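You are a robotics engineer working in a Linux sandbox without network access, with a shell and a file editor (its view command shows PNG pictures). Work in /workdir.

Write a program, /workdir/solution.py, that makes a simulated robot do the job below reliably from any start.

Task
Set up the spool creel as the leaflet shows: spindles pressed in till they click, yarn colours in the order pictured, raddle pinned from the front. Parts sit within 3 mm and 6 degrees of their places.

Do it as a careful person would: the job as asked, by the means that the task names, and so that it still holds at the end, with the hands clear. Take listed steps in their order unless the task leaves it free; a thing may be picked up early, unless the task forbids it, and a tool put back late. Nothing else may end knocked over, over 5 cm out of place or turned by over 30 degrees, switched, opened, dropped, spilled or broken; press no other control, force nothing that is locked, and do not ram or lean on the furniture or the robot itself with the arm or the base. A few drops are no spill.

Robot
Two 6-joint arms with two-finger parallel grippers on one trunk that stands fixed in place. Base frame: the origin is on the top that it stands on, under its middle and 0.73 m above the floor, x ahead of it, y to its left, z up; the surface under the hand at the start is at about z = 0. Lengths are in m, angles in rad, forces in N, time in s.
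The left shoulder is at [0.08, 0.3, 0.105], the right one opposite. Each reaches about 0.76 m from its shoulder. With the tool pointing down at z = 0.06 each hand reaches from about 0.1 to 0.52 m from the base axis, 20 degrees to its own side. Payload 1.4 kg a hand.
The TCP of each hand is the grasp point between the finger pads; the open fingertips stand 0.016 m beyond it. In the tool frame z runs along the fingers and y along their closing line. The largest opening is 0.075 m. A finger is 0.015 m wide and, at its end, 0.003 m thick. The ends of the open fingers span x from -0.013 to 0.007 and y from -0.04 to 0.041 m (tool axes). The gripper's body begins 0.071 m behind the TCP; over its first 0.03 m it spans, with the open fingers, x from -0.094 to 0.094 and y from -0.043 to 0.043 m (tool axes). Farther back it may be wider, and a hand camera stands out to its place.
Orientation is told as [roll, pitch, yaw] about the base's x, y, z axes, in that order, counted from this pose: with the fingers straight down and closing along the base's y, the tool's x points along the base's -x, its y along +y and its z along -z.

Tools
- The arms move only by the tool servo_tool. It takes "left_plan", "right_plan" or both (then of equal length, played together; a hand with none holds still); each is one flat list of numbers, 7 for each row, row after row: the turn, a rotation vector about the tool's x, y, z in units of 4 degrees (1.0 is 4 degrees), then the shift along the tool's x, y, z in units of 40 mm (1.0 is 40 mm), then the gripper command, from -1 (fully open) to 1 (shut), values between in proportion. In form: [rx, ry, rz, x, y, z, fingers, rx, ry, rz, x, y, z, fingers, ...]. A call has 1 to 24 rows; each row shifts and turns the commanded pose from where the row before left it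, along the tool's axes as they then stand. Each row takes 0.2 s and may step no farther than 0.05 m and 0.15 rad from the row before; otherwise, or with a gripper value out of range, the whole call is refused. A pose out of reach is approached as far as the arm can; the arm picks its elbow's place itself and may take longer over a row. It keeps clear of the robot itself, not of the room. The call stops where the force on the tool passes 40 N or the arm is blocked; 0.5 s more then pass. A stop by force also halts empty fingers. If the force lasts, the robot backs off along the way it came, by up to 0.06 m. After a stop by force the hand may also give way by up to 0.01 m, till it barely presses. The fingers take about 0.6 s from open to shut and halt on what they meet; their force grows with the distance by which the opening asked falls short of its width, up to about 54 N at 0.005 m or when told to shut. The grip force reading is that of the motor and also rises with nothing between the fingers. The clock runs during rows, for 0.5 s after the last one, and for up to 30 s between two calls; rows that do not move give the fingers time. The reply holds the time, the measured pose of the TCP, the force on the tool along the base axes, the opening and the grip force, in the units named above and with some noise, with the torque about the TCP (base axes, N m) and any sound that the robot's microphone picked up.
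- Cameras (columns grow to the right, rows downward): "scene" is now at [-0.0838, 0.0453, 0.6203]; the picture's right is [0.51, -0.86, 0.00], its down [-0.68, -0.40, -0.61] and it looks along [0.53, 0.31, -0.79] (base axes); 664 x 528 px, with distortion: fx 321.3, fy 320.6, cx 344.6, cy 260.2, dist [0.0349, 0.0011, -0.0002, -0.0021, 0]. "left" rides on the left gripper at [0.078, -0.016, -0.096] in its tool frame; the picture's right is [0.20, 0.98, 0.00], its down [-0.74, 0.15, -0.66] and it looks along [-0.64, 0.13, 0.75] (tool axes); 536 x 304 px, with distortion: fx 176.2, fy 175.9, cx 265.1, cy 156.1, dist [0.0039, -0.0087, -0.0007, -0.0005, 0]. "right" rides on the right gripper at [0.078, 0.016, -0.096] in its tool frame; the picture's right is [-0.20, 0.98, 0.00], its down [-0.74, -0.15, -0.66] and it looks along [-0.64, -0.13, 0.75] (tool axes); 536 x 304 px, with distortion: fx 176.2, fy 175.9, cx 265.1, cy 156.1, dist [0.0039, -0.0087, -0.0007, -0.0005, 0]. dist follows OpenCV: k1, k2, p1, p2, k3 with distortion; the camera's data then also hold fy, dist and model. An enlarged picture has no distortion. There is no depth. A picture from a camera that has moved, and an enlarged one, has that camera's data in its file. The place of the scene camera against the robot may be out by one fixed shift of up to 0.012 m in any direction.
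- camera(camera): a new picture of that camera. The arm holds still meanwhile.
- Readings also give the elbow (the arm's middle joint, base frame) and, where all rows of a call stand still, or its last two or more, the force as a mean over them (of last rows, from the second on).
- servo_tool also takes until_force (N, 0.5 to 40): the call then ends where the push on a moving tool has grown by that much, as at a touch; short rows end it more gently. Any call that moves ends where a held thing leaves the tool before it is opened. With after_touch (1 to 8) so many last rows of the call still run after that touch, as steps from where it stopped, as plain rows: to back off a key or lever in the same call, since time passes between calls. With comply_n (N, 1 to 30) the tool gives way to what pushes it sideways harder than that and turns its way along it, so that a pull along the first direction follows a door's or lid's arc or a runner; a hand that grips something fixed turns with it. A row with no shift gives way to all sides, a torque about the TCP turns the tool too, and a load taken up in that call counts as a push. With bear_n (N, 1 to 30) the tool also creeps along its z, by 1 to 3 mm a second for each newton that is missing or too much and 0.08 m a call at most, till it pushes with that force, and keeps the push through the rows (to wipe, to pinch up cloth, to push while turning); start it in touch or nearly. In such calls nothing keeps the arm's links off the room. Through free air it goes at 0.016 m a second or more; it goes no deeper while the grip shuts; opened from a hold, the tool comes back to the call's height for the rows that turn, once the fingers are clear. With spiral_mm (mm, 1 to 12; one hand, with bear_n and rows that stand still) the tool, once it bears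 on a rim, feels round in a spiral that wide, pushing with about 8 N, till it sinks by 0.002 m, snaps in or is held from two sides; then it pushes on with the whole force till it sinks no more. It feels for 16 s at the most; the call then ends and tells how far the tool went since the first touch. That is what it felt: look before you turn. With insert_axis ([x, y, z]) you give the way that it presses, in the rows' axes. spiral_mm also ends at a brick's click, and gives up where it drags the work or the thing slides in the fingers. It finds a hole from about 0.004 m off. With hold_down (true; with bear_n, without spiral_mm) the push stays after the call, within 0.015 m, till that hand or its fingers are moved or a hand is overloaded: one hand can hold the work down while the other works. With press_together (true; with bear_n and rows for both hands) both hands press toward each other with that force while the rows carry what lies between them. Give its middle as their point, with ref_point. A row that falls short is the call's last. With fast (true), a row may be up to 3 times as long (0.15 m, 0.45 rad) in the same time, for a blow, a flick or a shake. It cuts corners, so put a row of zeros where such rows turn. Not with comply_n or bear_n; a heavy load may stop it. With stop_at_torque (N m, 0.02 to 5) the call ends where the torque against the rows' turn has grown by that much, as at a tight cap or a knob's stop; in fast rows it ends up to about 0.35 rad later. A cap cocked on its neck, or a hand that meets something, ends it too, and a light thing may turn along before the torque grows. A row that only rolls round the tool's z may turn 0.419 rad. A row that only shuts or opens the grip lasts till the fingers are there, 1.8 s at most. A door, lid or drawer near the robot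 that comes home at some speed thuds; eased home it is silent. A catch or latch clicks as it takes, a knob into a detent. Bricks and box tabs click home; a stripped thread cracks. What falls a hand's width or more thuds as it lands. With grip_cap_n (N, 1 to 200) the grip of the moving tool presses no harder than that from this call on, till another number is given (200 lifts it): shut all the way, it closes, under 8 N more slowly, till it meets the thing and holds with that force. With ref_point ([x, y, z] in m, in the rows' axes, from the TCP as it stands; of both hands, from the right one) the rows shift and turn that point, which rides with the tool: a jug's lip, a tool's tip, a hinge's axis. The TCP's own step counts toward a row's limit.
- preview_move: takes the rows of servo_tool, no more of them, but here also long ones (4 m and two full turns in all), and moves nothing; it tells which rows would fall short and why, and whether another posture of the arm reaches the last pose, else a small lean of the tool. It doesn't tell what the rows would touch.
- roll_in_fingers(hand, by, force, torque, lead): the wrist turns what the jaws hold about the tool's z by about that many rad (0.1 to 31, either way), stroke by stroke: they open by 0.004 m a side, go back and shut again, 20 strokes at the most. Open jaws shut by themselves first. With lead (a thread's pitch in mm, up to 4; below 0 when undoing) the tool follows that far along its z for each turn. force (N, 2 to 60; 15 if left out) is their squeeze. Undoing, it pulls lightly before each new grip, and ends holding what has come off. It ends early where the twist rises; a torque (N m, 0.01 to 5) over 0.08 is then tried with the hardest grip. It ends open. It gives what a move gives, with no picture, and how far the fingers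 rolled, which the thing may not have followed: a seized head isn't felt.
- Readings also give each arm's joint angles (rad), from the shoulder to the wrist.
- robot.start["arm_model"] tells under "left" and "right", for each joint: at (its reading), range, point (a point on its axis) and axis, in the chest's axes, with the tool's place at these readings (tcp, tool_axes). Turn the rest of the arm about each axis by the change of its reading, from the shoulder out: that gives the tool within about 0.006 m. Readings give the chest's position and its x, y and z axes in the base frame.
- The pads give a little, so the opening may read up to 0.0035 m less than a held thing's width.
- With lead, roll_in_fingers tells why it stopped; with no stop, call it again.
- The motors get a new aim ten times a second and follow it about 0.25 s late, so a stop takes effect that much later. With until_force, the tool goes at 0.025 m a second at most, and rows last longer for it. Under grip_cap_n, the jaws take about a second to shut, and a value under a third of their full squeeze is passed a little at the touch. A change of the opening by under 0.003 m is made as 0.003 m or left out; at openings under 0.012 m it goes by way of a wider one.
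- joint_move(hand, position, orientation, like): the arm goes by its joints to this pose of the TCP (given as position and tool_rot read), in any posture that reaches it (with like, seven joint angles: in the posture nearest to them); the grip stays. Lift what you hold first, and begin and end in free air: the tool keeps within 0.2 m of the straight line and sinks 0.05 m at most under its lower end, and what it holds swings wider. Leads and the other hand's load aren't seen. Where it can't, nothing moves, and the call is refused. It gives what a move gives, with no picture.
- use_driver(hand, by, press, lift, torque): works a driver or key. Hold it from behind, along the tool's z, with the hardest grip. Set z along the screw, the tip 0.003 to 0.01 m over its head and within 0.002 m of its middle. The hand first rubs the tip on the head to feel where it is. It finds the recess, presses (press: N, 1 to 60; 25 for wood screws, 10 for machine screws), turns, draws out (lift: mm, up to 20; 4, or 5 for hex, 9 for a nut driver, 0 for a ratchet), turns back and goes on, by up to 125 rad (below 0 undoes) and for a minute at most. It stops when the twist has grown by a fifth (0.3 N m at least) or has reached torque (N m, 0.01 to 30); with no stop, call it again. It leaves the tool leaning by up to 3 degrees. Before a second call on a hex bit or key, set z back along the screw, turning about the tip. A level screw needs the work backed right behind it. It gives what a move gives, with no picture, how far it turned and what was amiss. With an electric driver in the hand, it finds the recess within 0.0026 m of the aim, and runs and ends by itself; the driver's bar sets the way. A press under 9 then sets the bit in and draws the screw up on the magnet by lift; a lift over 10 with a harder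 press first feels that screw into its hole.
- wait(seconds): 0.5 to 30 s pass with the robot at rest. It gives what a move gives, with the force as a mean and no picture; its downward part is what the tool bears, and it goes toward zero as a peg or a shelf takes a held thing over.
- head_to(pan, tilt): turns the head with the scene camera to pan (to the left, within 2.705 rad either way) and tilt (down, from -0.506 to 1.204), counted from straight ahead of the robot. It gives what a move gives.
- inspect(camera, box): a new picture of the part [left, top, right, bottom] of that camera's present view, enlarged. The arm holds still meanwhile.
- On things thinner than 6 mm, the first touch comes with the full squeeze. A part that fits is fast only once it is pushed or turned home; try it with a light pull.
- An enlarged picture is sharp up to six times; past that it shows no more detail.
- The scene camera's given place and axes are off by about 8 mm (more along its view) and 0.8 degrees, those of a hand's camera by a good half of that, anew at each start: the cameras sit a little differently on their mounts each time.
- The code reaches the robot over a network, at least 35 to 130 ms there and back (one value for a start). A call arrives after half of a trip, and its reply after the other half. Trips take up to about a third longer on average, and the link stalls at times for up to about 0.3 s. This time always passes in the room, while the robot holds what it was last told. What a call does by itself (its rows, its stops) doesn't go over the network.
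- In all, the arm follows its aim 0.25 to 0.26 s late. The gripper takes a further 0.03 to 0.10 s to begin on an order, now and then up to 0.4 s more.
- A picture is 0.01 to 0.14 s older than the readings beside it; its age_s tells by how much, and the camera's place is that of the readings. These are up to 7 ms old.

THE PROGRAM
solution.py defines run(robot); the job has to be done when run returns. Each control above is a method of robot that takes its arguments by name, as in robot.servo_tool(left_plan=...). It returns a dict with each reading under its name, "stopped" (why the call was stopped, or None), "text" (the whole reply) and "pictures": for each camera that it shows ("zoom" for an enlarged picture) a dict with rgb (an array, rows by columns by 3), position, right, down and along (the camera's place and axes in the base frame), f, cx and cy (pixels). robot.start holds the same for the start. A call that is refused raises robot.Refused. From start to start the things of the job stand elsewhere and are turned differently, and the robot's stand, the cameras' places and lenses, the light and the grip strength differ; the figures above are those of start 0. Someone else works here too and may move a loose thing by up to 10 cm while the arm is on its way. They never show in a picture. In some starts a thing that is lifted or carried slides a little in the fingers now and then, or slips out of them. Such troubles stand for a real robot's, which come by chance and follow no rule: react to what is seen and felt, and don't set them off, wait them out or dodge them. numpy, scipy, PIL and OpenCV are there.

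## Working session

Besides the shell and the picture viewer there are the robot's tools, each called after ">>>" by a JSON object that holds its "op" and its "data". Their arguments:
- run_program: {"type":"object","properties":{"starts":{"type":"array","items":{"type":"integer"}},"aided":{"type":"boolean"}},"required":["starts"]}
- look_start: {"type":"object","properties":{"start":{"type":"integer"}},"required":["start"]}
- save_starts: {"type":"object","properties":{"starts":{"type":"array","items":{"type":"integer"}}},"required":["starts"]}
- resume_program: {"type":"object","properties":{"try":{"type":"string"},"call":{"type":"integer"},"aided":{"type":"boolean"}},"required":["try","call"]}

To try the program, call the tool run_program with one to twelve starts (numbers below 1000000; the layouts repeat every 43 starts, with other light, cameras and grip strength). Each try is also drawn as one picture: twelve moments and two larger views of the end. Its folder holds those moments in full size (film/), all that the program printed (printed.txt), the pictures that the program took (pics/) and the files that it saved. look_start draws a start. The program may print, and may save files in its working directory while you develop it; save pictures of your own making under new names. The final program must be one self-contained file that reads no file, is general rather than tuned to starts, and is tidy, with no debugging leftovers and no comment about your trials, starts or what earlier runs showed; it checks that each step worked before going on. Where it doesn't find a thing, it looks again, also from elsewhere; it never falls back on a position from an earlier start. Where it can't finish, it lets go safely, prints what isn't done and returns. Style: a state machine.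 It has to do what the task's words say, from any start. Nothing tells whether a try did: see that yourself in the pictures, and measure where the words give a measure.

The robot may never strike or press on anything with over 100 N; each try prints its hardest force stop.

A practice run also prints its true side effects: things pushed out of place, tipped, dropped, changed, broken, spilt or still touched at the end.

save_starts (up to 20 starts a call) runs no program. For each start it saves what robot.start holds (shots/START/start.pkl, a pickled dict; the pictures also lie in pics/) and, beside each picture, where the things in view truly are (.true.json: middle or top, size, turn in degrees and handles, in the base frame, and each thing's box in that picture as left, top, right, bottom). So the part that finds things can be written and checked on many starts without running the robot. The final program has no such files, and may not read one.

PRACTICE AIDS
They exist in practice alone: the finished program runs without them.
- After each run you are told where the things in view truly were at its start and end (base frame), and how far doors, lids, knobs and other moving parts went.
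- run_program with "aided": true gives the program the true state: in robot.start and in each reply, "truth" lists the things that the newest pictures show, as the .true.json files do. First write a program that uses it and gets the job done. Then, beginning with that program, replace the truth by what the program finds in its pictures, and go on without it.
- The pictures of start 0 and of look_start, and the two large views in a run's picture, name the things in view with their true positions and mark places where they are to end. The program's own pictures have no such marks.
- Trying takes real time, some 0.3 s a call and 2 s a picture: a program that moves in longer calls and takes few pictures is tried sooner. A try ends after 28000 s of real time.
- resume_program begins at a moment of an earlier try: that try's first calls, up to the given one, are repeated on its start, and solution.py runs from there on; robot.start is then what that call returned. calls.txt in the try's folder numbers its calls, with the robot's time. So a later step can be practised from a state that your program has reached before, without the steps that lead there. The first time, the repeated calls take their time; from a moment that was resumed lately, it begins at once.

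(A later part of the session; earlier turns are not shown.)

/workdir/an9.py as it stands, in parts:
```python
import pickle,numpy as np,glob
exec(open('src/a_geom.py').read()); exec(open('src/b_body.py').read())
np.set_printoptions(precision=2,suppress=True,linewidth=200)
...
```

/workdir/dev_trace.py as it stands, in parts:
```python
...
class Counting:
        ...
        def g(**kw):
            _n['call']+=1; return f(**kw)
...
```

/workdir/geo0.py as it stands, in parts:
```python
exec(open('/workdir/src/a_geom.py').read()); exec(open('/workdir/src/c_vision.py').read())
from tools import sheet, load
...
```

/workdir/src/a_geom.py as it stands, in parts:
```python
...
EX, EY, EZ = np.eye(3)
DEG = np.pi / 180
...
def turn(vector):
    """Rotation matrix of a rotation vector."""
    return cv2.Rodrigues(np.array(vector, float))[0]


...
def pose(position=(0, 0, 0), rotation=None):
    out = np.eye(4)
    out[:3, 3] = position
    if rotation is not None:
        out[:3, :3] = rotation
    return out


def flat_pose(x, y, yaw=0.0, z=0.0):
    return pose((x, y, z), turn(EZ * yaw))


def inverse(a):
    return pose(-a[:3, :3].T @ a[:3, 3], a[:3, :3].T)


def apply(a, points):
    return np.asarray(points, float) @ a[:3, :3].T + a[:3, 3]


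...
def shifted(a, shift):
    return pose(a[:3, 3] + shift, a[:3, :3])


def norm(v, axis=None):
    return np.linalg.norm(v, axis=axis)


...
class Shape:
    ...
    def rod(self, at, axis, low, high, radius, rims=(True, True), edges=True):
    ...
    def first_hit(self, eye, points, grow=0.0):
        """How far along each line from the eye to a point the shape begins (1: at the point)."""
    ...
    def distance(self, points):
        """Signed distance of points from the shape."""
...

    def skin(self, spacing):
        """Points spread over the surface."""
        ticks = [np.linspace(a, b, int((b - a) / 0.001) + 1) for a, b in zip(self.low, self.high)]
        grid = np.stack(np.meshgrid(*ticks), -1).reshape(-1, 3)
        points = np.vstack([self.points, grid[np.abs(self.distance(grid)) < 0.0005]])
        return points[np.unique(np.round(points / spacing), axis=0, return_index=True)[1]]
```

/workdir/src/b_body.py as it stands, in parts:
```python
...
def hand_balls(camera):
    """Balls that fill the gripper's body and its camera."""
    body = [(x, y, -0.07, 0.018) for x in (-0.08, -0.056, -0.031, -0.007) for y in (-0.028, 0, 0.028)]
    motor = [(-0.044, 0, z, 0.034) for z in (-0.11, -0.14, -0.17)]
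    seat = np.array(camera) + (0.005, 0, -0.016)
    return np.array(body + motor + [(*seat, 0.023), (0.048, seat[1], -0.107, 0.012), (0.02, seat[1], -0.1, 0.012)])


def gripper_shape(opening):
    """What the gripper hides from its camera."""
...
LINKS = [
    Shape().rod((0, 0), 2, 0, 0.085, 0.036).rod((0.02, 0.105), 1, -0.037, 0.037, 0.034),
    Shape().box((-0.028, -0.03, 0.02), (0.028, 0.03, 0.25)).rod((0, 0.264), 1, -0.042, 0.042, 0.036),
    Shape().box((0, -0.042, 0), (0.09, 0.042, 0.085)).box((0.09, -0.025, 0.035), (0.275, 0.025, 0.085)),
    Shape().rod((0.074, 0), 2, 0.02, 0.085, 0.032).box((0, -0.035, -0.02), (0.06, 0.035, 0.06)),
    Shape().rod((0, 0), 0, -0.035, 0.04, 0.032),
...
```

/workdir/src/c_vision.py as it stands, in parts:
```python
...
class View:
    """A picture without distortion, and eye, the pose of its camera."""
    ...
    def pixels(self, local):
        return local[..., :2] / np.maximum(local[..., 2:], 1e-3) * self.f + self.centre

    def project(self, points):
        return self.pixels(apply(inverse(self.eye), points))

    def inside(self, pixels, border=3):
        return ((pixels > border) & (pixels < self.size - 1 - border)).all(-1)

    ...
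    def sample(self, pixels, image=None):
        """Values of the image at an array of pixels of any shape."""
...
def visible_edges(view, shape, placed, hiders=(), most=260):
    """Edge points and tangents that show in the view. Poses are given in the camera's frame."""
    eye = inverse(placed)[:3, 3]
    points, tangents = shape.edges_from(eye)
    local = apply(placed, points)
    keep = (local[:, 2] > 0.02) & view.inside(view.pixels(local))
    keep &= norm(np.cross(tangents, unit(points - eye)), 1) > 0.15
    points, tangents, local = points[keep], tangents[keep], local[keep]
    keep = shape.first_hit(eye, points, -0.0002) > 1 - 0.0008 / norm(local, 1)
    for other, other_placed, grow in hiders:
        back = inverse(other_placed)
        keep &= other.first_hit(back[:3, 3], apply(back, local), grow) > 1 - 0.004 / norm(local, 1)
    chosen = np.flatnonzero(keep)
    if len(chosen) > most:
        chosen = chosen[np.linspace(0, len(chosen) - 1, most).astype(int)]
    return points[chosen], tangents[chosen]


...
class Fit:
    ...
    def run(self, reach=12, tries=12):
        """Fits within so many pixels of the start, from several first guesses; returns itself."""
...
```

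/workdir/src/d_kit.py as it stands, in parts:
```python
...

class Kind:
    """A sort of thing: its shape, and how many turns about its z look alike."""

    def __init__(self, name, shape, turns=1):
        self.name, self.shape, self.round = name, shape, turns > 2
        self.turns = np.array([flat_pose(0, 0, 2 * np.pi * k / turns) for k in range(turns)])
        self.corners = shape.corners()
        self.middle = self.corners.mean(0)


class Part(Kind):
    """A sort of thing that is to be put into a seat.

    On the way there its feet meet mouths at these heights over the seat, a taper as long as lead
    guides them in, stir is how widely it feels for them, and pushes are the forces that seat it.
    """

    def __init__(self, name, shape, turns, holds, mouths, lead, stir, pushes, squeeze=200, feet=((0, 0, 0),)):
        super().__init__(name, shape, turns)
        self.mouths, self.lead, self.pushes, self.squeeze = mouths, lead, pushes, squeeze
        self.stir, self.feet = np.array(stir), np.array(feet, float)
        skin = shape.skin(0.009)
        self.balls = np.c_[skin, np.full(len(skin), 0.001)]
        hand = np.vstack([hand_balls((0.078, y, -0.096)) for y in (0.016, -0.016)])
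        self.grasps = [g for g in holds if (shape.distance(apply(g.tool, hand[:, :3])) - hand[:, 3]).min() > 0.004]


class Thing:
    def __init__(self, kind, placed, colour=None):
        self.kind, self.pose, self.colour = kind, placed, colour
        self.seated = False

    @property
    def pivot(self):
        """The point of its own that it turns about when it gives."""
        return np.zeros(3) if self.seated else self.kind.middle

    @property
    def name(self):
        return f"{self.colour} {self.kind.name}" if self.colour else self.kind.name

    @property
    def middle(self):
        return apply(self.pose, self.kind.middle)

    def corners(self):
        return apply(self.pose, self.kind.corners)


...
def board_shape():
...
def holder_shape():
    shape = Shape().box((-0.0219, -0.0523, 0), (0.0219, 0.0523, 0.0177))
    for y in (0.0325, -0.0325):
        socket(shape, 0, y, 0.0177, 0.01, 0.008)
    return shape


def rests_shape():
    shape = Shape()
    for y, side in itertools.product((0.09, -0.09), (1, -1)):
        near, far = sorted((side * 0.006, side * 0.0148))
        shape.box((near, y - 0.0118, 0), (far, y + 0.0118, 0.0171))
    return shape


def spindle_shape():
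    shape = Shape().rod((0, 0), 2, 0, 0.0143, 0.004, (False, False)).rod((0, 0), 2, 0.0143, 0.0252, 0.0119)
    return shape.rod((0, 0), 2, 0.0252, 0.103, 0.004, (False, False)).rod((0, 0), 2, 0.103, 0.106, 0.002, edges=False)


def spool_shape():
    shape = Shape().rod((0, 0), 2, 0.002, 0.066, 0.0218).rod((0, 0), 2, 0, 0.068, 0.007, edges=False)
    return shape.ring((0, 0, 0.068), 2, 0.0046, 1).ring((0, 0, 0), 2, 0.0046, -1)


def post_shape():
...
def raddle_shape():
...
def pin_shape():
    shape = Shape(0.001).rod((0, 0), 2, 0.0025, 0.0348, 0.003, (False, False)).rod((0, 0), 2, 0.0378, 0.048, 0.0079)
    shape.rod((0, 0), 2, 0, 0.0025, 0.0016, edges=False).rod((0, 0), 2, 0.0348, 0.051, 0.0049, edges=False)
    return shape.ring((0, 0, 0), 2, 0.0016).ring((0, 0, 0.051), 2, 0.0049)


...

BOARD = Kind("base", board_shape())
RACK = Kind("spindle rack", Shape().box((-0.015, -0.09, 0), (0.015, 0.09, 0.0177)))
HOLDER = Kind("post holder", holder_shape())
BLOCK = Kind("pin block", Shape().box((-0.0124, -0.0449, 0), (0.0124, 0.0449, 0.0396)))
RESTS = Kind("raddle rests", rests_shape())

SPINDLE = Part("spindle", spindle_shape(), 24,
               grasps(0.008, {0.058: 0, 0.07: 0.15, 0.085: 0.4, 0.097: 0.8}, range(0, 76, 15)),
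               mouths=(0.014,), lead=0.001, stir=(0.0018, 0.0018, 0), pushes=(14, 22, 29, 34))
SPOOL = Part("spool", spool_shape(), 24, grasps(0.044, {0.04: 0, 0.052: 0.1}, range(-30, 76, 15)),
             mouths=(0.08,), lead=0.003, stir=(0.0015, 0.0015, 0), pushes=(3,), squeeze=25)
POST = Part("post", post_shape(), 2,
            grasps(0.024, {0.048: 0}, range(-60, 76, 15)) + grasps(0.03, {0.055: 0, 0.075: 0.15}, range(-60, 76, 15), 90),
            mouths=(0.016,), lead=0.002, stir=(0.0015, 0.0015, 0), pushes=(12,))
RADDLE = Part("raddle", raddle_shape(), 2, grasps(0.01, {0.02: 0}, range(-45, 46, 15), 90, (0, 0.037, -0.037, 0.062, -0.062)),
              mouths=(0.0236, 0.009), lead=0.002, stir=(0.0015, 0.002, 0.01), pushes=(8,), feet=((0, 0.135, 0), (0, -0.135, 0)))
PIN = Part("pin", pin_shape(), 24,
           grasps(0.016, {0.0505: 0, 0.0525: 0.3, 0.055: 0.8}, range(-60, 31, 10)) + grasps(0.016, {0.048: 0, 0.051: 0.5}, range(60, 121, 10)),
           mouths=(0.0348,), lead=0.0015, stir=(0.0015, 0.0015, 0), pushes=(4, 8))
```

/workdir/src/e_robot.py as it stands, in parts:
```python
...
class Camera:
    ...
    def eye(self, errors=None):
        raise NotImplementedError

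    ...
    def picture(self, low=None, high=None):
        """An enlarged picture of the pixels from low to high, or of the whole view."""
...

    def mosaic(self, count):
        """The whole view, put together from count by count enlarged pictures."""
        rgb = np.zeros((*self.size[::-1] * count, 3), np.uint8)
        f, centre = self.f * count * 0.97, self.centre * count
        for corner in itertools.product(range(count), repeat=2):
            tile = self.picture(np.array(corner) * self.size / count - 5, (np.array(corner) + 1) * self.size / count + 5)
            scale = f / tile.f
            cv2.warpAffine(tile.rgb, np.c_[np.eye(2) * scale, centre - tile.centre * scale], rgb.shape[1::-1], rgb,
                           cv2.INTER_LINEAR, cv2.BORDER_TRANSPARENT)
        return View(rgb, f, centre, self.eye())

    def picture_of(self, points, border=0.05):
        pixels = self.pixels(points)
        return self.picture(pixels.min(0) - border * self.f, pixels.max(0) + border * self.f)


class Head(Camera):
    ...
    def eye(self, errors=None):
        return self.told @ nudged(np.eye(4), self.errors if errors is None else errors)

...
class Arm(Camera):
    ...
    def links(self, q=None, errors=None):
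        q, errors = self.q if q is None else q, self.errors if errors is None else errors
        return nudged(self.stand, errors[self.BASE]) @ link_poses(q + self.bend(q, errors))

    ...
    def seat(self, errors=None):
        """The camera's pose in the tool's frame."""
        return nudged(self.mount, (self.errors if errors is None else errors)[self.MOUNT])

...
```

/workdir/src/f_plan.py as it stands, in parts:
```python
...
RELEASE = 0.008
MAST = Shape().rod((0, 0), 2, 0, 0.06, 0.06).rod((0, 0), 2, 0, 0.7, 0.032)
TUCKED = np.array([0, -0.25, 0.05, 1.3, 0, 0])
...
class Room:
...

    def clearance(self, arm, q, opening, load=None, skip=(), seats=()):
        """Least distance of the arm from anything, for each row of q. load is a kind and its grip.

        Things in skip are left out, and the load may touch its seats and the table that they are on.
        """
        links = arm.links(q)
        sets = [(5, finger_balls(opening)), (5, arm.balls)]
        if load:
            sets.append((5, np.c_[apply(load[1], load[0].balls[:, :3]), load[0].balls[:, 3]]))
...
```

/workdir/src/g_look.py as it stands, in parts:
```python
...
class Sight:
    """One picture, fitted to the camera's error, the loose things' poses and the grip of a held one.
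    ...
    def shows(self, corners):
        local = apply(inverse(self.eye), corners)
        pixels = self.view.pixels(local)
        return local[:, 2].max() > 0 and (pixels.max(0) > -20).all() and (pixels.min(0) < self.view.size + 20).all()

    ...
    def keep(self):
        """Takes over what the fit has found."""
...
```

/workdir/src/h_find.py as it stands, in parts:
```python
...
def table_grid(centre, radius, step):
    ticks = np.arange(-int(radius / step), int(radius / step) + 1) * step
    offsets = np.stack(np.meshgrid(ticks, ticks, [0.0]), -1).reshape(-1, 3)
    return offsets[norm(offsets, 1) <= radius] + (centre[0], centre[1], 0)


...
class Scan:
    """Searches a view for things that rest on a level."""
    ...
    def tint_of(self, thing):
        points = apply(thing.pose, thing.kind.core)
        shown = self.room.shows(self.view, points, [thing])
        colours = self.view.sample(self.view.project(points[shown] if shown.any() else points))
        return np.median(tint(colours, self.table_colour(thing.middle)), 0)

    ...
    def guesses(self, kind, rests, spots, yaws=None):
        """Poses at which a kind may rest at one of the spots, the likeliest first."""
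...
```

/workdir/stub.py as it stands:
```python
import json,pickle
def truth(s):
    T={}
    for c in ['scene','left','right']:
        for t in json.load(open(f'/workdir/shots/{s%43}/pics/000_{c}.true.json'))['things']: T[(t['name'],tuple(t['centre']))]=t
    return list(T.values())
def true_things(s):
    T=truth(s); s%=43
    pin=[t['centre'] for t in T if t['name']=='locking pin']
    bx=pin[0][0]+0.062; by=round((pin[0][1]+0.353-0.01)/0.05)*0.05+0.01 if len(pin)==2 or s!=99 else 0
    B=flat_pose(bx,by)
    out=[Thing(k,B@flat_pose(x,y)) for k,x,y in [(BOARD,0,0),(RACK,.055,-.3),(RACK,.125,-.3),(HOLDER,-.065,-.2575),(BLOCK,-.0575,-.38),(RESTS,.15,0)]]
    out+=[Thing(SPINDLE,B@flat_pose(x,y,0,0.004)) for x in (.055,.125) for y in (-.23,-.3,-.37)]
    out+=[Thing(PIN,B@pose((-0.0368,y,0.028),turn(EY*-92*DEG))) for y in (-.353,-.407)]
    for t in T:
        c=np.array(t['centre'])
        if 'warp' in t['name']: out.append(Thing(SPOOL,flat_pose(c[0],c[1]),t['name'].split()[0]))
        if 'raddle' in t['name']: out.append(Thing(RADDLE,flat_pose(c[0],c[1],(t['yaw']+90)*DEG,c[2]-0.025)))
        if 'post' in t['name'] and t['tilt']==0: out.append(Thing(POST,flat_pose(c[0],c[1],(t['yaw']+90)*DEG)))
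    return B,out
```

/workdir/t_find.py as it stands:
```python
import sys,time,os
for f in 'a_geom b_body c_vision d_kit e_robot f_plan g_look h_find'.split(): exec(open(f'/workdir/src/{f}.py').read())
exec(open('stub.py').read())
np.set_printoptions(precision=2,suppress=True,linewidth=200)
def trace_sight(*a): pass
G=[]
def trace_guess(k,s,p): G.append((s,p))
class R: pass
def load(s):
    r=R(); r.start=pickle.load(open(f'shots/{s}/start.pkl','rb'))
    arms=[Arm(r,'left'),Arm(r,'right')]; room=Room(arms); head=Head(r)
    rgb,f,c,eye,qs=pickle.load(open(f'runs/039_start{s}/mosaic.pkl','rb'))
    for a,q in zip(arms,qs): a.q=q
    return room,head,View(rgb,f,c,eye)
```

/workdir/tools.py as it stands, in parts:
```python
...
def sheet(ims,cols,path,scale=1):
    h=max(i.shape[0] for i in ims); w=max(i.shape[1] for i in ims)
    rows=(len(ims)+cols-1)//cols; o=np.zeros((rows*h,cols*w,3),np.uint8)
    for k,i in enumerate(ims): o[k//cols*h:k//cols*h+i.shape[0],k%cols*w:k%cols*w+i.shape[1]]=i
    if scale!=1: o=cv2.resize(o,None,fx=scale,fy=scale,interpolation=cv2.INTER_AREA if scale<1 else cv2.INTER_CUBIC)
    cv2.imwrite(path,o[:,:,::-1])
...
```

View /workdir/view/a.png

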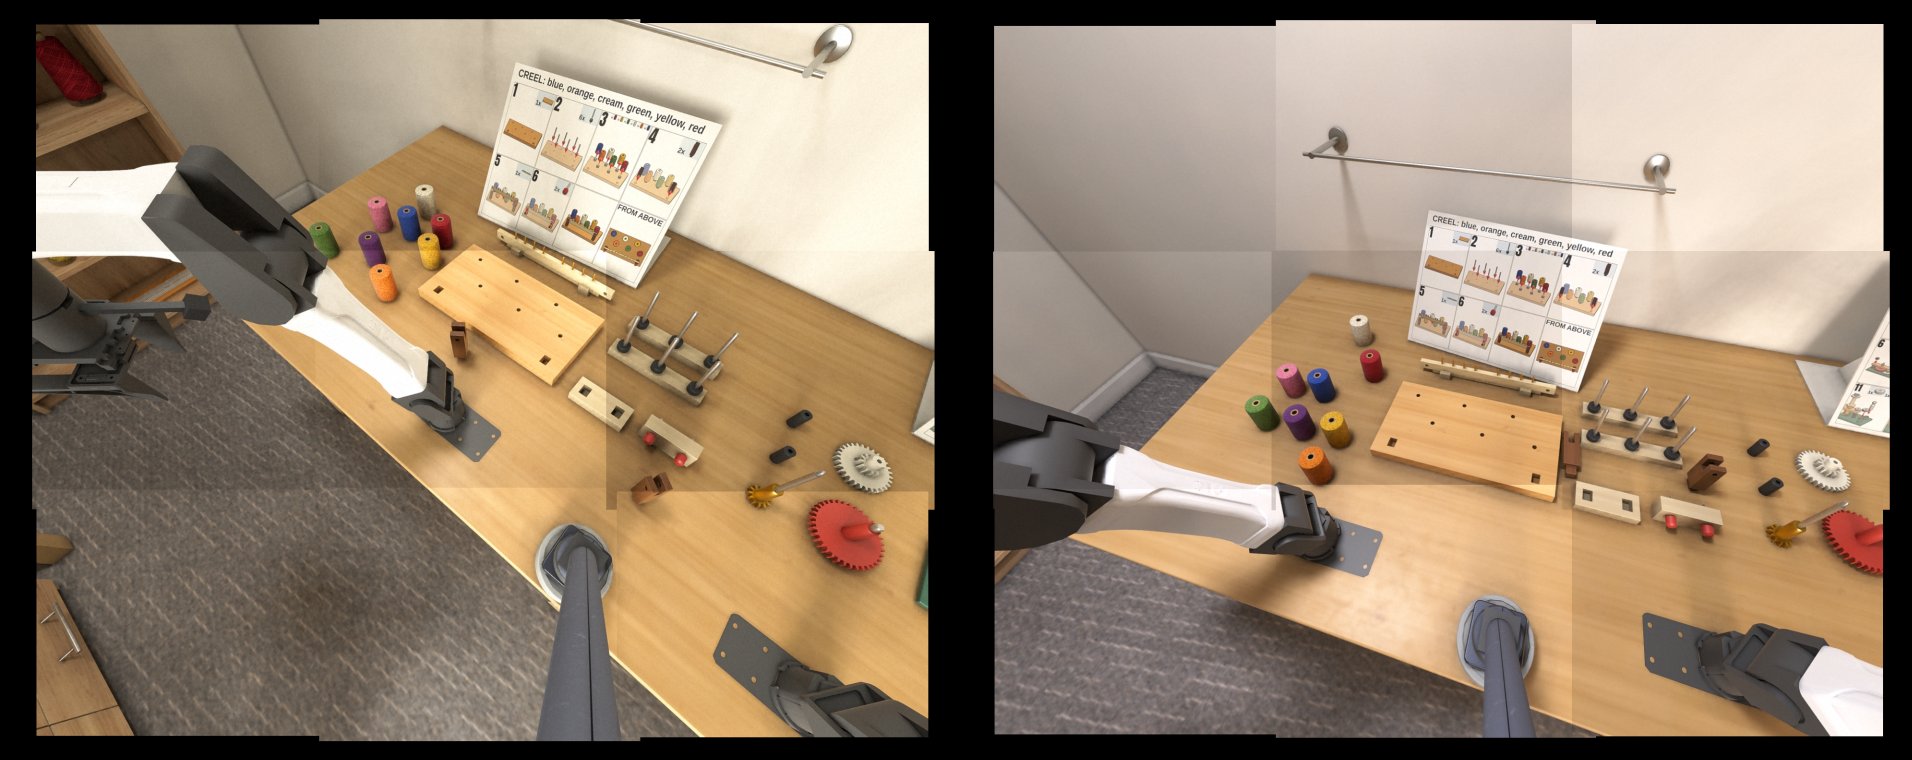

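```bash
cd /workdir; python3 - <<'E'
p='src/e_robot.py'; s=open(p).read()
a=s.index('    def mosaic('); b=s.index('    def picture_of(')
s=s[:a]+'''    def mosaic(self, count):
        """The whole view, put together from count by count enlarged pictures of matched brightness."""
        whole = self.picture()
        rgb = cv2.resize(whole.rgb, None, fx=count, fy=count)
        f, centre = whole.f * count, (whole.centre + 0.5) * count - 0.5
        for corner in np.array(list(itertools.product(range(count), repeat=2))):
            tile = self.picture(corner * self.size / count - 4, (corner + 1) * self.size / count + 4)
            onto = np.c_[np.eye(2) * f / tile.f, centre - tile.centre * f / tile.f]
            piece = cv2.warpAffine(tile.rgb, onto, rgb.shape[1::-1], borderMode=cv2.BORDER_REPLICATE)
            covered = cv2.warpAffine(np.ones(tile.rgb.shape[:2], np.uint8), onto, rgb.shape[1::-1], flags=cv2.INTER_NEAREST) > 0
            rgb[covered] = np.minimum(piece[covered] * (rgb[covered].mean(0) / piece[covered].mean(0)), 255)
        return View(rgb, f, centre, self.eye())

'''+s[b:]
open(p,'w').write(s)

p='src/c_vision.py'; s=open(p).read()
s=s.replace('''    keep = (local[:, 2] > 0.02) & view.inside(view.pixels(local))
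''','''    keep = (local[:, 2] > 0.02) & (view is None or view.inside(view.pixels(local)))
''')
open(p,'w').write(s)

p='src/f_plan.py'; s=open(p).read()
s=s.replace('''    def clearance(self''','''    def shows(self, view, points, skip=()):
        """Tells for each point whether the view has it in plain sight."""
        local = apply(inverse(view.eye), points)
        shown = (local[:, 2] > 0.02) & view.inside(view.pixels(local))
        solids = [(thing.kind.shape, thing.pose) for thing in self.things if thing not in skip]
        for arm in self.arms:
            own = norm(arm.eye()[:3, 3] - view.eye[:3, 3]) < 0.03
            solids += zip([*LINKS[:-1], gripper_shape(arm.opening) if own else LINKS[-1]], arm.links())
        for shape, placed in solids + [(MAST, np.eye(4))]:
            back = inverse(placed)
            shown[shown] = shape.first_hit(apply(back, view.eye[:3, 3]), apply(back, points[shown]), 0.002) > 1
        return shown

    def clearance(self''',1)
s=s.replace("rod((0, 0), 2, 0, 0.7, 0.032)","rod((0, 0), 2, 0, 0.55, 0.032)")
open(p,'w').write(s)

p='src/d_kit.py'; s=open(p).read()
a=s.index('class Kind:'); b=s.index('class Thing:')
s=s[:a]+'''class Kind:
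    """A sort of thing.

    turns tells how many turns about its z look alike, tips by which angles (about x, about y) it can
    be tipped to rest on a level, and grain how finely it has to be searched for.
    """

    def __init__(self, name, shape, turns=1, tips=((0, 0),), grain=0.005):
        self.name, self.shape, self.round, self.grain = name, shape, turns > 2, grain
        self.turns = np.array([flat_pose(0, 0, 2 * np.pi * k / turns) for k in range(turns)])
        self.corners = shape.corners()
        self.middle = self.corners.mean(0)
        inner = np.random.default_rng(0).uniform(shape.low, shape.high, (3000, 3))
        self.core = inner[shape.distance(inner) < -0.002][:60]
        tipped = [pose(rotation=turn(np.r_[tip, 0] * DEG)) for tip in tips]
        self.rests = [shifted(rest, -EZ * shape.lowest(rest)) for rest in tipped]
        self.slots = []

    def alike(self, a, b, within):
        """Tells whether two poses look the same."""
        return norm((a @ self.turns - b) @ np.c_[self.corners, np.ones(8)].T, 1).max(1).min() < within


class Part(Kind):
    """A sort of thing that is to be put into a seat.

    On the way there its feet meet mouths at these heights over the seat, a taper as long as lead
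    guides them in, stir is how widely it feels for them, and pushes are the forces that seat it.
    """

    def __init__(self, name, shape, turns, tips, grain, holds, mouths, lead, stir, pushes, squeeze=200, feet=((0, 0, 0),)):
        super().__init__(name, shape, turns, tips, grain)
        self.mouths, self.lead, self.pushes, self.squeeze = mouths, lead, pushes, squeeze
        self.stir, self.feet = np.array(stir), np.array(feet, float)
        skin = shape.skin(0.009)
        self.balls = np.c_[skin, np.full(len(skin), 0.001)]
        hand = np.vstack([hand_balls((0.078, y, -0.096)) for y in (0.016, -0.016)])
        self.grasps = [g for g in holds if (shape.distance(apply(g.tool, hand[:, :3])) - hand[:, 3]).min() > 0.004]


'''+s[b:]
s=s.replace('''BOARD = Kind("base", board_shape())''','''BOARD = Kind("base", board_shape(), grain=0.009)''')
s=s.replace('''(0.015, 0.09, 0.0177)))''','''(0.015, 0.09, 0.0177)), 2)''')
s=s.replace('''holder_shape())\nBLOCK''','''holder_shape(), 2)\nBLOCK''')
s=s.replace('''rests_shape())\n\n''','''rests_shape(), 2, grain=0.004)\n\n''')
s=s.replace('spindle_shape(), 24,','spindle_shape(), 24, [(0, 95.8)], 0.004,')
s=s.replace('spool_shape(), 24,','spool_shape(), 24, [(0, 0), (0, 90)], 0.005,')
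s=s.replace('post_shape(), 2,','post_shape(), 2, [(0, 0), (0, 90), (90, 0)], 0.004,')
s=s.replace('raddle_shape(), 2,','raddle_shape(), 2, [(0, 0), (0, 90)], 0.006,')
s=s.replace('pin_shape(), 24,','pin_shape(), 24, [(0, 82.1)], 0.003,')
s+='''
RACK.slots = [(SPINDLE, pose((0, y, 0.004))) for y in (0.07, 0, -0.07)]
HOLDER.slots = [(POST, pose((0, y, 0.002))) for y in (0.0325, -0.0325)]
BLOCK.slots = [(PIN, pose((0.0207, y, 0.028), turn(-EY * 92 * DEG))) for y in (0.027, -0.027)]
RESTS.slots = [(RADDLE, pose((0, 0, 0.002)))]
'''
open(p,'w').write(s)

p='src/a_geom.py'; s=open(p).read()
s=s.replace('''    def skin(self''','''    def lowest(self, placed):
        """Height of the lowest point when the shape has that pose."""
        up = placed[2, :3]
        return placed[2, 3] + min([up @ centre - np.abs(up) @ half for centre, half in self.boxes]
                                  + [up @ centre - abs(up[axis]) * half - radius * norm(np.delete(up, axis))
                                     for centre, axis, radius, half in self.rods])

    def skin(self''')
open(p,'w').write(s)
E
cat >> t_find.py <<'E'
if __name__=='__main__':
  for s in map(int,sys.argv[1:]):
    room,head,v=load(s); B,T=true_things(s); sc=Scan(room,head,v)
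    for kind,c,rad,yaws in [(BOARD,(0.3,0),0.7,0.5),(RACK,B[:2,3],0.55,None),(HOLDER,B[:2,3],0.55,None),(BLOCK,B[:2,3],0.55,None),(RESTS,B[:2,3],0.55,0.5),(SPOOL,B[:2,3],0.65,None),(POST,B[:2,3],0.65,None),(RADDLE,B[:2,3],0.55,None)]:
        t0=time.time(); G.clear()
        spots=table_grid(c,rad,kind.grain); spots=spots[(spots[:,0]>-0.05)&(spots[:,0]<0.65)]
        spots=spots[room.shows(v,spots+EZ*0.02)]
        sc.guesses(kind,kind.rests,spots,yaws)
        tr=[t.middle for t in T if t.kind is kind]+[np.array(t['centre']) for t in truth(s) if kind is POST and 'post' in t['name']]
        print(s,kind.name,len(spots),'%.1fs'%(time.time()-t0),' '.join('%.2f%s'%(sc_,'*'*any(norm(apply(p,kind.middle)-m)<0.03 for m in tr)) for sc_,p in G))
E
python3 t_find.py 7 15
```

```text
7 base 6019 0.7s 0.64* 0.45* 0.42* 0.39* 0.35 0.32
7 spindle rack 20922 3.7s 0.52* 0.48* 0.45 0.45* 0.45 0.44* 0.42 0.42 0.42 0.40 0.40 0.40 0.40 0.39 0.39 0.39 0.39 0.38 0.38 0.38 0.38 0.38* 0.38 0.38
7 post holder 20922 1.8s 0.61* 0.46* 0.44* 0.40 0.40 0.38 0.38 0.38 0.37 0.37 0.37* 0.36 0.36 0.36 0.36 0.36 0.35 0.35 0.35 0.35 0.35 0.35 0.35 0.34
7 pin block 20922 3.0s 0.51 0.50 0.45 0.44 0.44 0.44 0.44 0.43 0.43 0.43 0.43 0.43 0.43 0.43 0.42 0.42 0.42 0.42 0.41 0.41 0.41 0.41 0.41 0.41
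7 raddle rests 32694 3.5s 0.33* 0.32 0.32 0.32 0.32 0.32 0.32 0.32 0.31 0.31 0.31 0.31 0.31 0.31* 0.31 0.30 0.30 0.30 0.30 0.30 0.30 0.30 0.29 0.29
7 spool 23759 4.5s 0.70 0.68* 0.66 0.65* 0.59* 0.59* 0.59* 0.58* 0.55* 0.55* 0.54 0.54* 0.52* 0.52 0.52 0.51 0.51* 0.50* 0.50* 0.49 0.49 0.48 0.48 0.47*
7 post 37123 19.2s 0.59 0.48 0.45 0.43 0.43 0.43 0.42 0.42 0.42 0.41 0.41 0.40 0.40 0.40 0.40 0.40 0.40 0.40 0.40 0.39 0.39 0.39 0.39 0.39
7 raddle 14440 9.3s 0.51 0.46* 0.44 0.43 0.42 0.42 0.42 0.42 0.42 0.41 0.41 0.40* 0.40 0.40* 0.40 0.39 0.39 0.39 0.38 0.38 0.38 0.38* 0.38 0.38
15 base 6542 1.0s 0.54* 0.38* 0.36* 0.34* 0.33* 0.31 0.28 0.28 0.28 0.28 0.28 0.28 0.27 0.27
15 spindle rack 16352 2.6s 0.48 0.44 0.43 0.42 0.42 0.42 0.41 0.41 0.41 0.40 0.39 0.39 0.39 0.39 0.39 0.38 0.38 0.38 0.38 0.38 0.38 0.38 0.37 0.37
15 post holder 16352 1.7s 0.41 0.40 0.40 0.38 0.37 0.37 0.37 0.37 0.36 0.36 0.35 0.35 0.35 0.35 0.35 0.34 0.34 0.34 0.34 0.34 0.34 0.34 0.34 0.34
15 pin block 16352 2.8s 0.45 0.45 0.45 0.44 0.44 0.44 0.43 0.43 0.43 0.43 0.43 0.43 0.43 0.43 0.43 0.43 0.42 0.42 0.42 0.42 0.42 0.42 0.42 0.42
15 raddle rests 25587 3.4s 0.34* 0.33 0.32* 0.32 0.32 0.31 0.31 0.31 0.31 0.31 0.30 0.30 0.30 0.30 0.30 0.30 0.30 0.30 0.30 0.30* 0.30 0.30 0.29 0.29
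15 spool 20349 4.7s 0.75 0.73 0.73 0.72* 0.69* 0.69* 0.67* 0.64* 0.58* 0.58* 0.55* 0.55* 0.55* 0.55* 0.54 0.54* 0.53 0.53 0.53* 0.53 0.53* 0.52 0.52 0.50
15 post 31814 16.4s 0.42 0.40 0.40 0.39 0.39 0.39 0.39 0.39 0.38 0.38 0.38 0.38 0.38 0.38 0.38 0.37 0.37 0.37 0.37 0.37 0.37 0.37 0.37 0.37
15 raddle 11310 8.1s 0.42* 0.42 0.42 0.42 0.41 0.41* 0.40 0.40 0.40 0.40* 0.38 0.38 0.38 0.38 0.37 0.37 0.36 0.35 0.35 0.35 0.34 0.34 0.34 0.34*
```

```bash
cd /workdir; cat > t_tint.py <<'E'
from t_find import *
from tools import sheet
D=collections.defaultdict(list); ims=[]
for s in (2,5,7,9,15,32,36):
    room,head,v=load(s); B,room.things=true_things(s)
    g=Sight(room,head,[v]).run(); g.keep(); g=Sight(room,head,[v]).run(); g.keep()
    print(s,(head.errors*1000).round(1),{t.name:round(g.support[t],2) for t in g.things})
    pickle.dump((head.errors,head.covariance),open(f'runs/039_start{s}/head.pkl','wb'))
    sc=Scan(room,head,v)
    for t in room.things: D[t.name].append(sc.tint_of(t))
    # leaflet, rectified on a guessed plane
    P=B@pose((0.205,0,0),turn(EY*19*DEG)); yy,zz=np.meshgrid(np.linspace(.27,-.27,540),np.linspace(.33,-.04,370))
    ims.append(v.sample(v.project(apply(P,np.stack([0*yy,yy,zz],-1))),v.rgb))
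for k,a in D.items(): a=np.array(a); print(k,len(a),np.median(a,0),a.min(0),a.max(0))
sheet(ims[:6],3,'view/a.png')
E
python3 t_tint.py
```

```text
2 [ 5.9 -5.2 -9.  -8.4  6.  -6.3] {'base': 0.91, 'spindle rack': 0.82, 'post holder': 0.92, 'pin block': 0.79, 'raddle rests': 0.71}
5 [  8.4   4.6  15.8 -12.6   6.6  -1.3] {'base': 0.94, 'spindle rack': 0.85, 'post holder': 0.95, 'pin block': 0.88, 'raddle rests': 0.72}
7 [  1.2  -7.2   6.8  -1.8 -10.8  -1.7] {'base': 0.86, 'spindle rack': 0.76, 'post holder': 0.89, 'pin block': 0.84, 'raddle rests': 0.7}
9 [  6.7   4.4  -0.1  -2.8 -17.  -10. ] {'base': 0.92, 'spindle rack': 0.88, 'post holder': 0.96, 'pin block': 0.86, 'raddle rests': 0.84}
15 [-10.8   1.7  11.  -11.4   3.6   6. ] {'base': 0.93, 'spindle rack': 0.8, 'post holder': 0.89, 'pin block': 0.84, 'raddle rests': 0.82}
32 [  5.    2.   14.9 -10.6  -6.2   5.1] {'base': 0.9, 'spindle rack': 0.94, 'post holder': 0.93, 'pin block': 0.85, 'raddle rests': 0.86}
36 [  1.7  -3.2  12.9 -12.5   4.3  10.6] {'base': 0.88, 'spindle rack': 0.8, 'post holder': 0.93, 'pin block': 0.89, 'raddle rests': 0.7}
base 7 [ 0.013  -0.0293  0.2658] [-0.0348 -0.0804  0.1889] [0.0543 0.0126 0.3356]
spindle rack 14 [-0.1189  0.1954  0.0626] [-0.1278 -0.1388 -0.0387] [-0.0363  0.2164  0.1228]
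post holder 7 [-0.1268  0.183   0.2041] [-0.1396  0.157   0.1795] [-0.1142  0.2109  0.2613]
pin block 7 [-0.1243  0.2117  0.235 ] [-0.1404  0.1622 -0.0215] [-0.0964  0.2282  0.3217]
raddle rests 7 [ 0.006  -0.0581 -0.2491] [-0.0826 -0.2074 -0.5296] [0.0777 0.1228 0.0133]
spindle 42 [-0.1714  0.3559 -0.8513] [-0.2342 -0.0472 -1.0188] [-0.0255  0.4234 -0.056 ]
pin 14 [ 0.6517  0.3311 -0.1962] [ 0.5886  0.2789 -0.49  ] [ 0.766   0.3582 -0.0987]
blue spool 7 [-0.5066  0.9857 -1.0731] [-0.5524  0.9303 -1.4194] [-0.4301  1.0571 -0.9207]
orange spool 6 [ 0.3463 -0.497  -0.017 ] [-0.1993 -0.6929 -0.2133] [0.4168 0.3291 0.2907]
cream spool 7 [-0.1305  0.246  -0.0316] [-0.1833  0.1935 -0.0998] [-0.0995  0.2575  0.2229]
green spool 7 [-0.4296 -0.3165 -0.5393] [-0.472  -0.3533 -0.8827] [-0.3679 -0.1238 -0.4709]
yellow spool 7 [ 0.0719 -0.7996 -0.0356] [ 0.0166 -0.8762 -0.4778] [ 0.1982 -0.684   0.2466]
red spool 7 [ 1.0258  0.4552 -0.958 ] [ 0.9924  0.4019 -1.0257] [ 1.1086  0.5108 -0.6712]
post 9 [ 0.2081 -0.1086 -0.669 ] [ 0.076  -0.531  -0.9072] [ 0.4532  0.0493 -0.3445]
raddle 7 [-0.0257 -0.0609  0.1175] [-0.1012 -0.2207 -0.2022] [0.0096 0.1174 0.2524]
```

View /workdir/view/a.png

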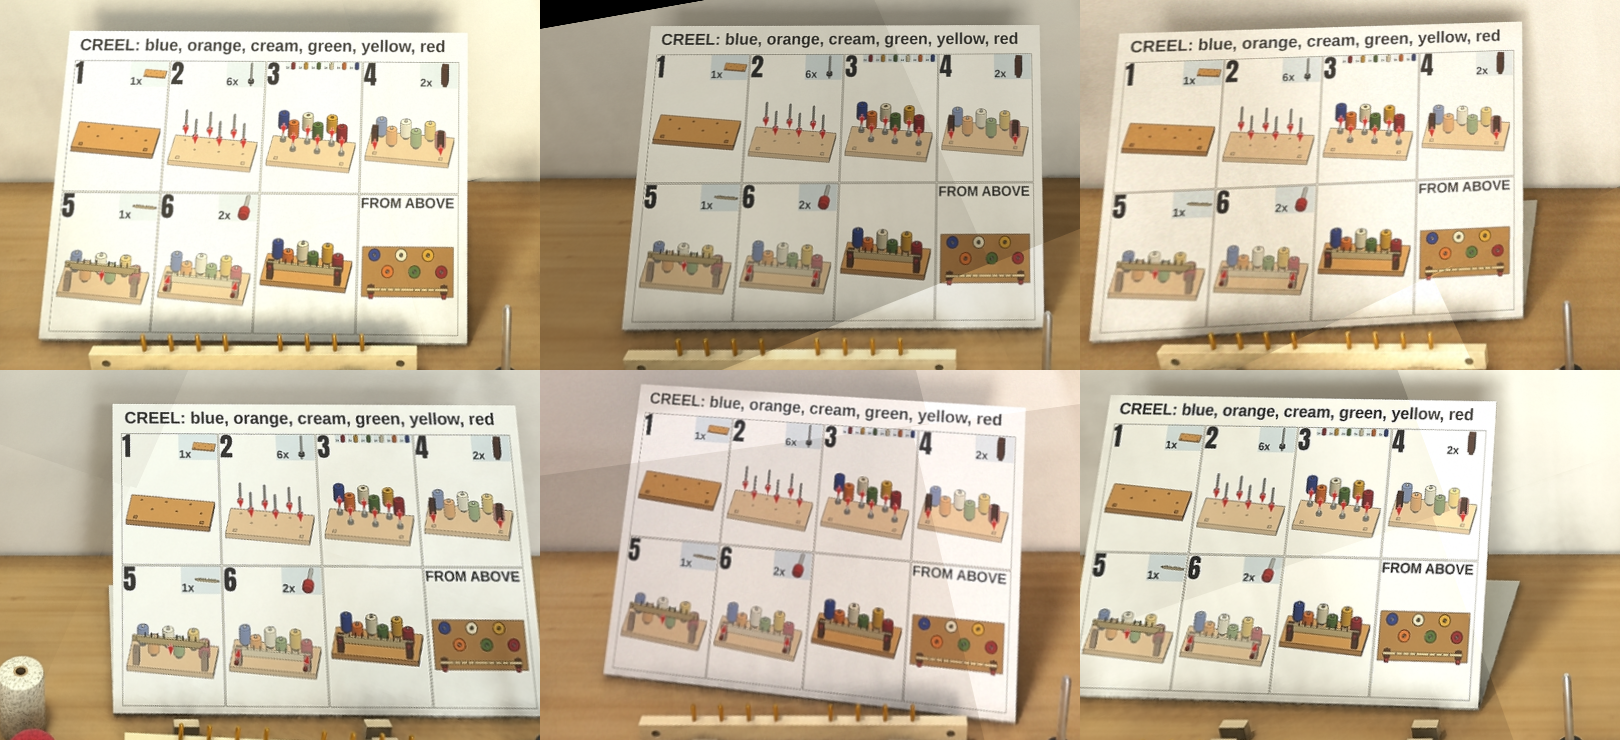

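```bash
cd /workdir; cat > t_leaf.py <<'E'
from t_find import *
from tools import sheet
from scipy.optimize import least_squares
C={2:[(69,31),(467,33),(467,344),(39,338)],5:[(651,26),(1039,25),(1044,327),(622,329)],7:[(1119,32),(1522,21),(1523,317),(1090,341)],9:[(113,404),(515,406),None,(113,713)],15:[(641,384),(1025,407),(1015,722),(603,676)],32:[(1110,395),(1496,401),(1478,708),None]}
V={};U={}
for k,s in enumerate(C):
    room,head,v=load(s); head.errors,head.covariance=pickle.load(open(f'runs/039_start{s}/head.pkl','rb')); v.eye=head.eye(); B,_=true_things(s)
    P=B@pose((0.205,0,0),turn(EY*19*DEG)); V[s]=(v,B)
    U[s]=[None if c is None else v.project(apply(P,(0,.27-(c[0]-540*(k%3))*.54/539,.33-(c[1]-370*(k//3))*.37/369))) for c in C[s]]
def plane(x,k,s): return V[s][1]@flat_pose(*x[3+3*k:6+3*k])@pose((0,0,0.002),turn(EY*x[2]))
def res(x):
    W,H=x[:2]; r=[]
    for k,s in enumerate(C):
        u=V[s][0].project(apply(plane(x,k,s),[(0,W/2,H),(0,-W/2,H),(0,-W/2,0),(0,W/2,0)]))
        r+=[a-b for a,b in zip(u,U[s]) if b is not None]
    return np.ravel(r)
o=least_squares(res,np.r_[.42,.3,.35,[.2,0,0]*6]); x=o.x; print(x[:2]*1000,x[2]/DEG,np.std(o.fun)); print(x[3:].reshape(-1,3)*(1000,1000,1/DEG))
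ims=[]
for k,s in enumerate(C):
    if s in(2,15):
        yy,zz=np.meshgrid(np.linspace(.225,-.225,901),np.linspace(.35,-.01,721)); v=V[s][0]
        ims.append(v.sample(v.project(apply(plane(x,k,s),np.stack([0*yy,yy,zz],-1))),v.rgb))
sheet(ims,2,'view/a.png')
E
python3 t_leaf.py
```

```text
[420.9447 301.6009] 29.959132735161063 0.4507271847175754
[[188.4178  13.5288  -0.7182]
 [204.1683 -24.1776   0.326 ]
 [204.2264  38.4869   4.112 ]
 [183.1234 -53.0796  -0.679 ]
 [205.0288   7.3828  -7.7184]
 [199.9883  78.4565  -2.1585]]
```

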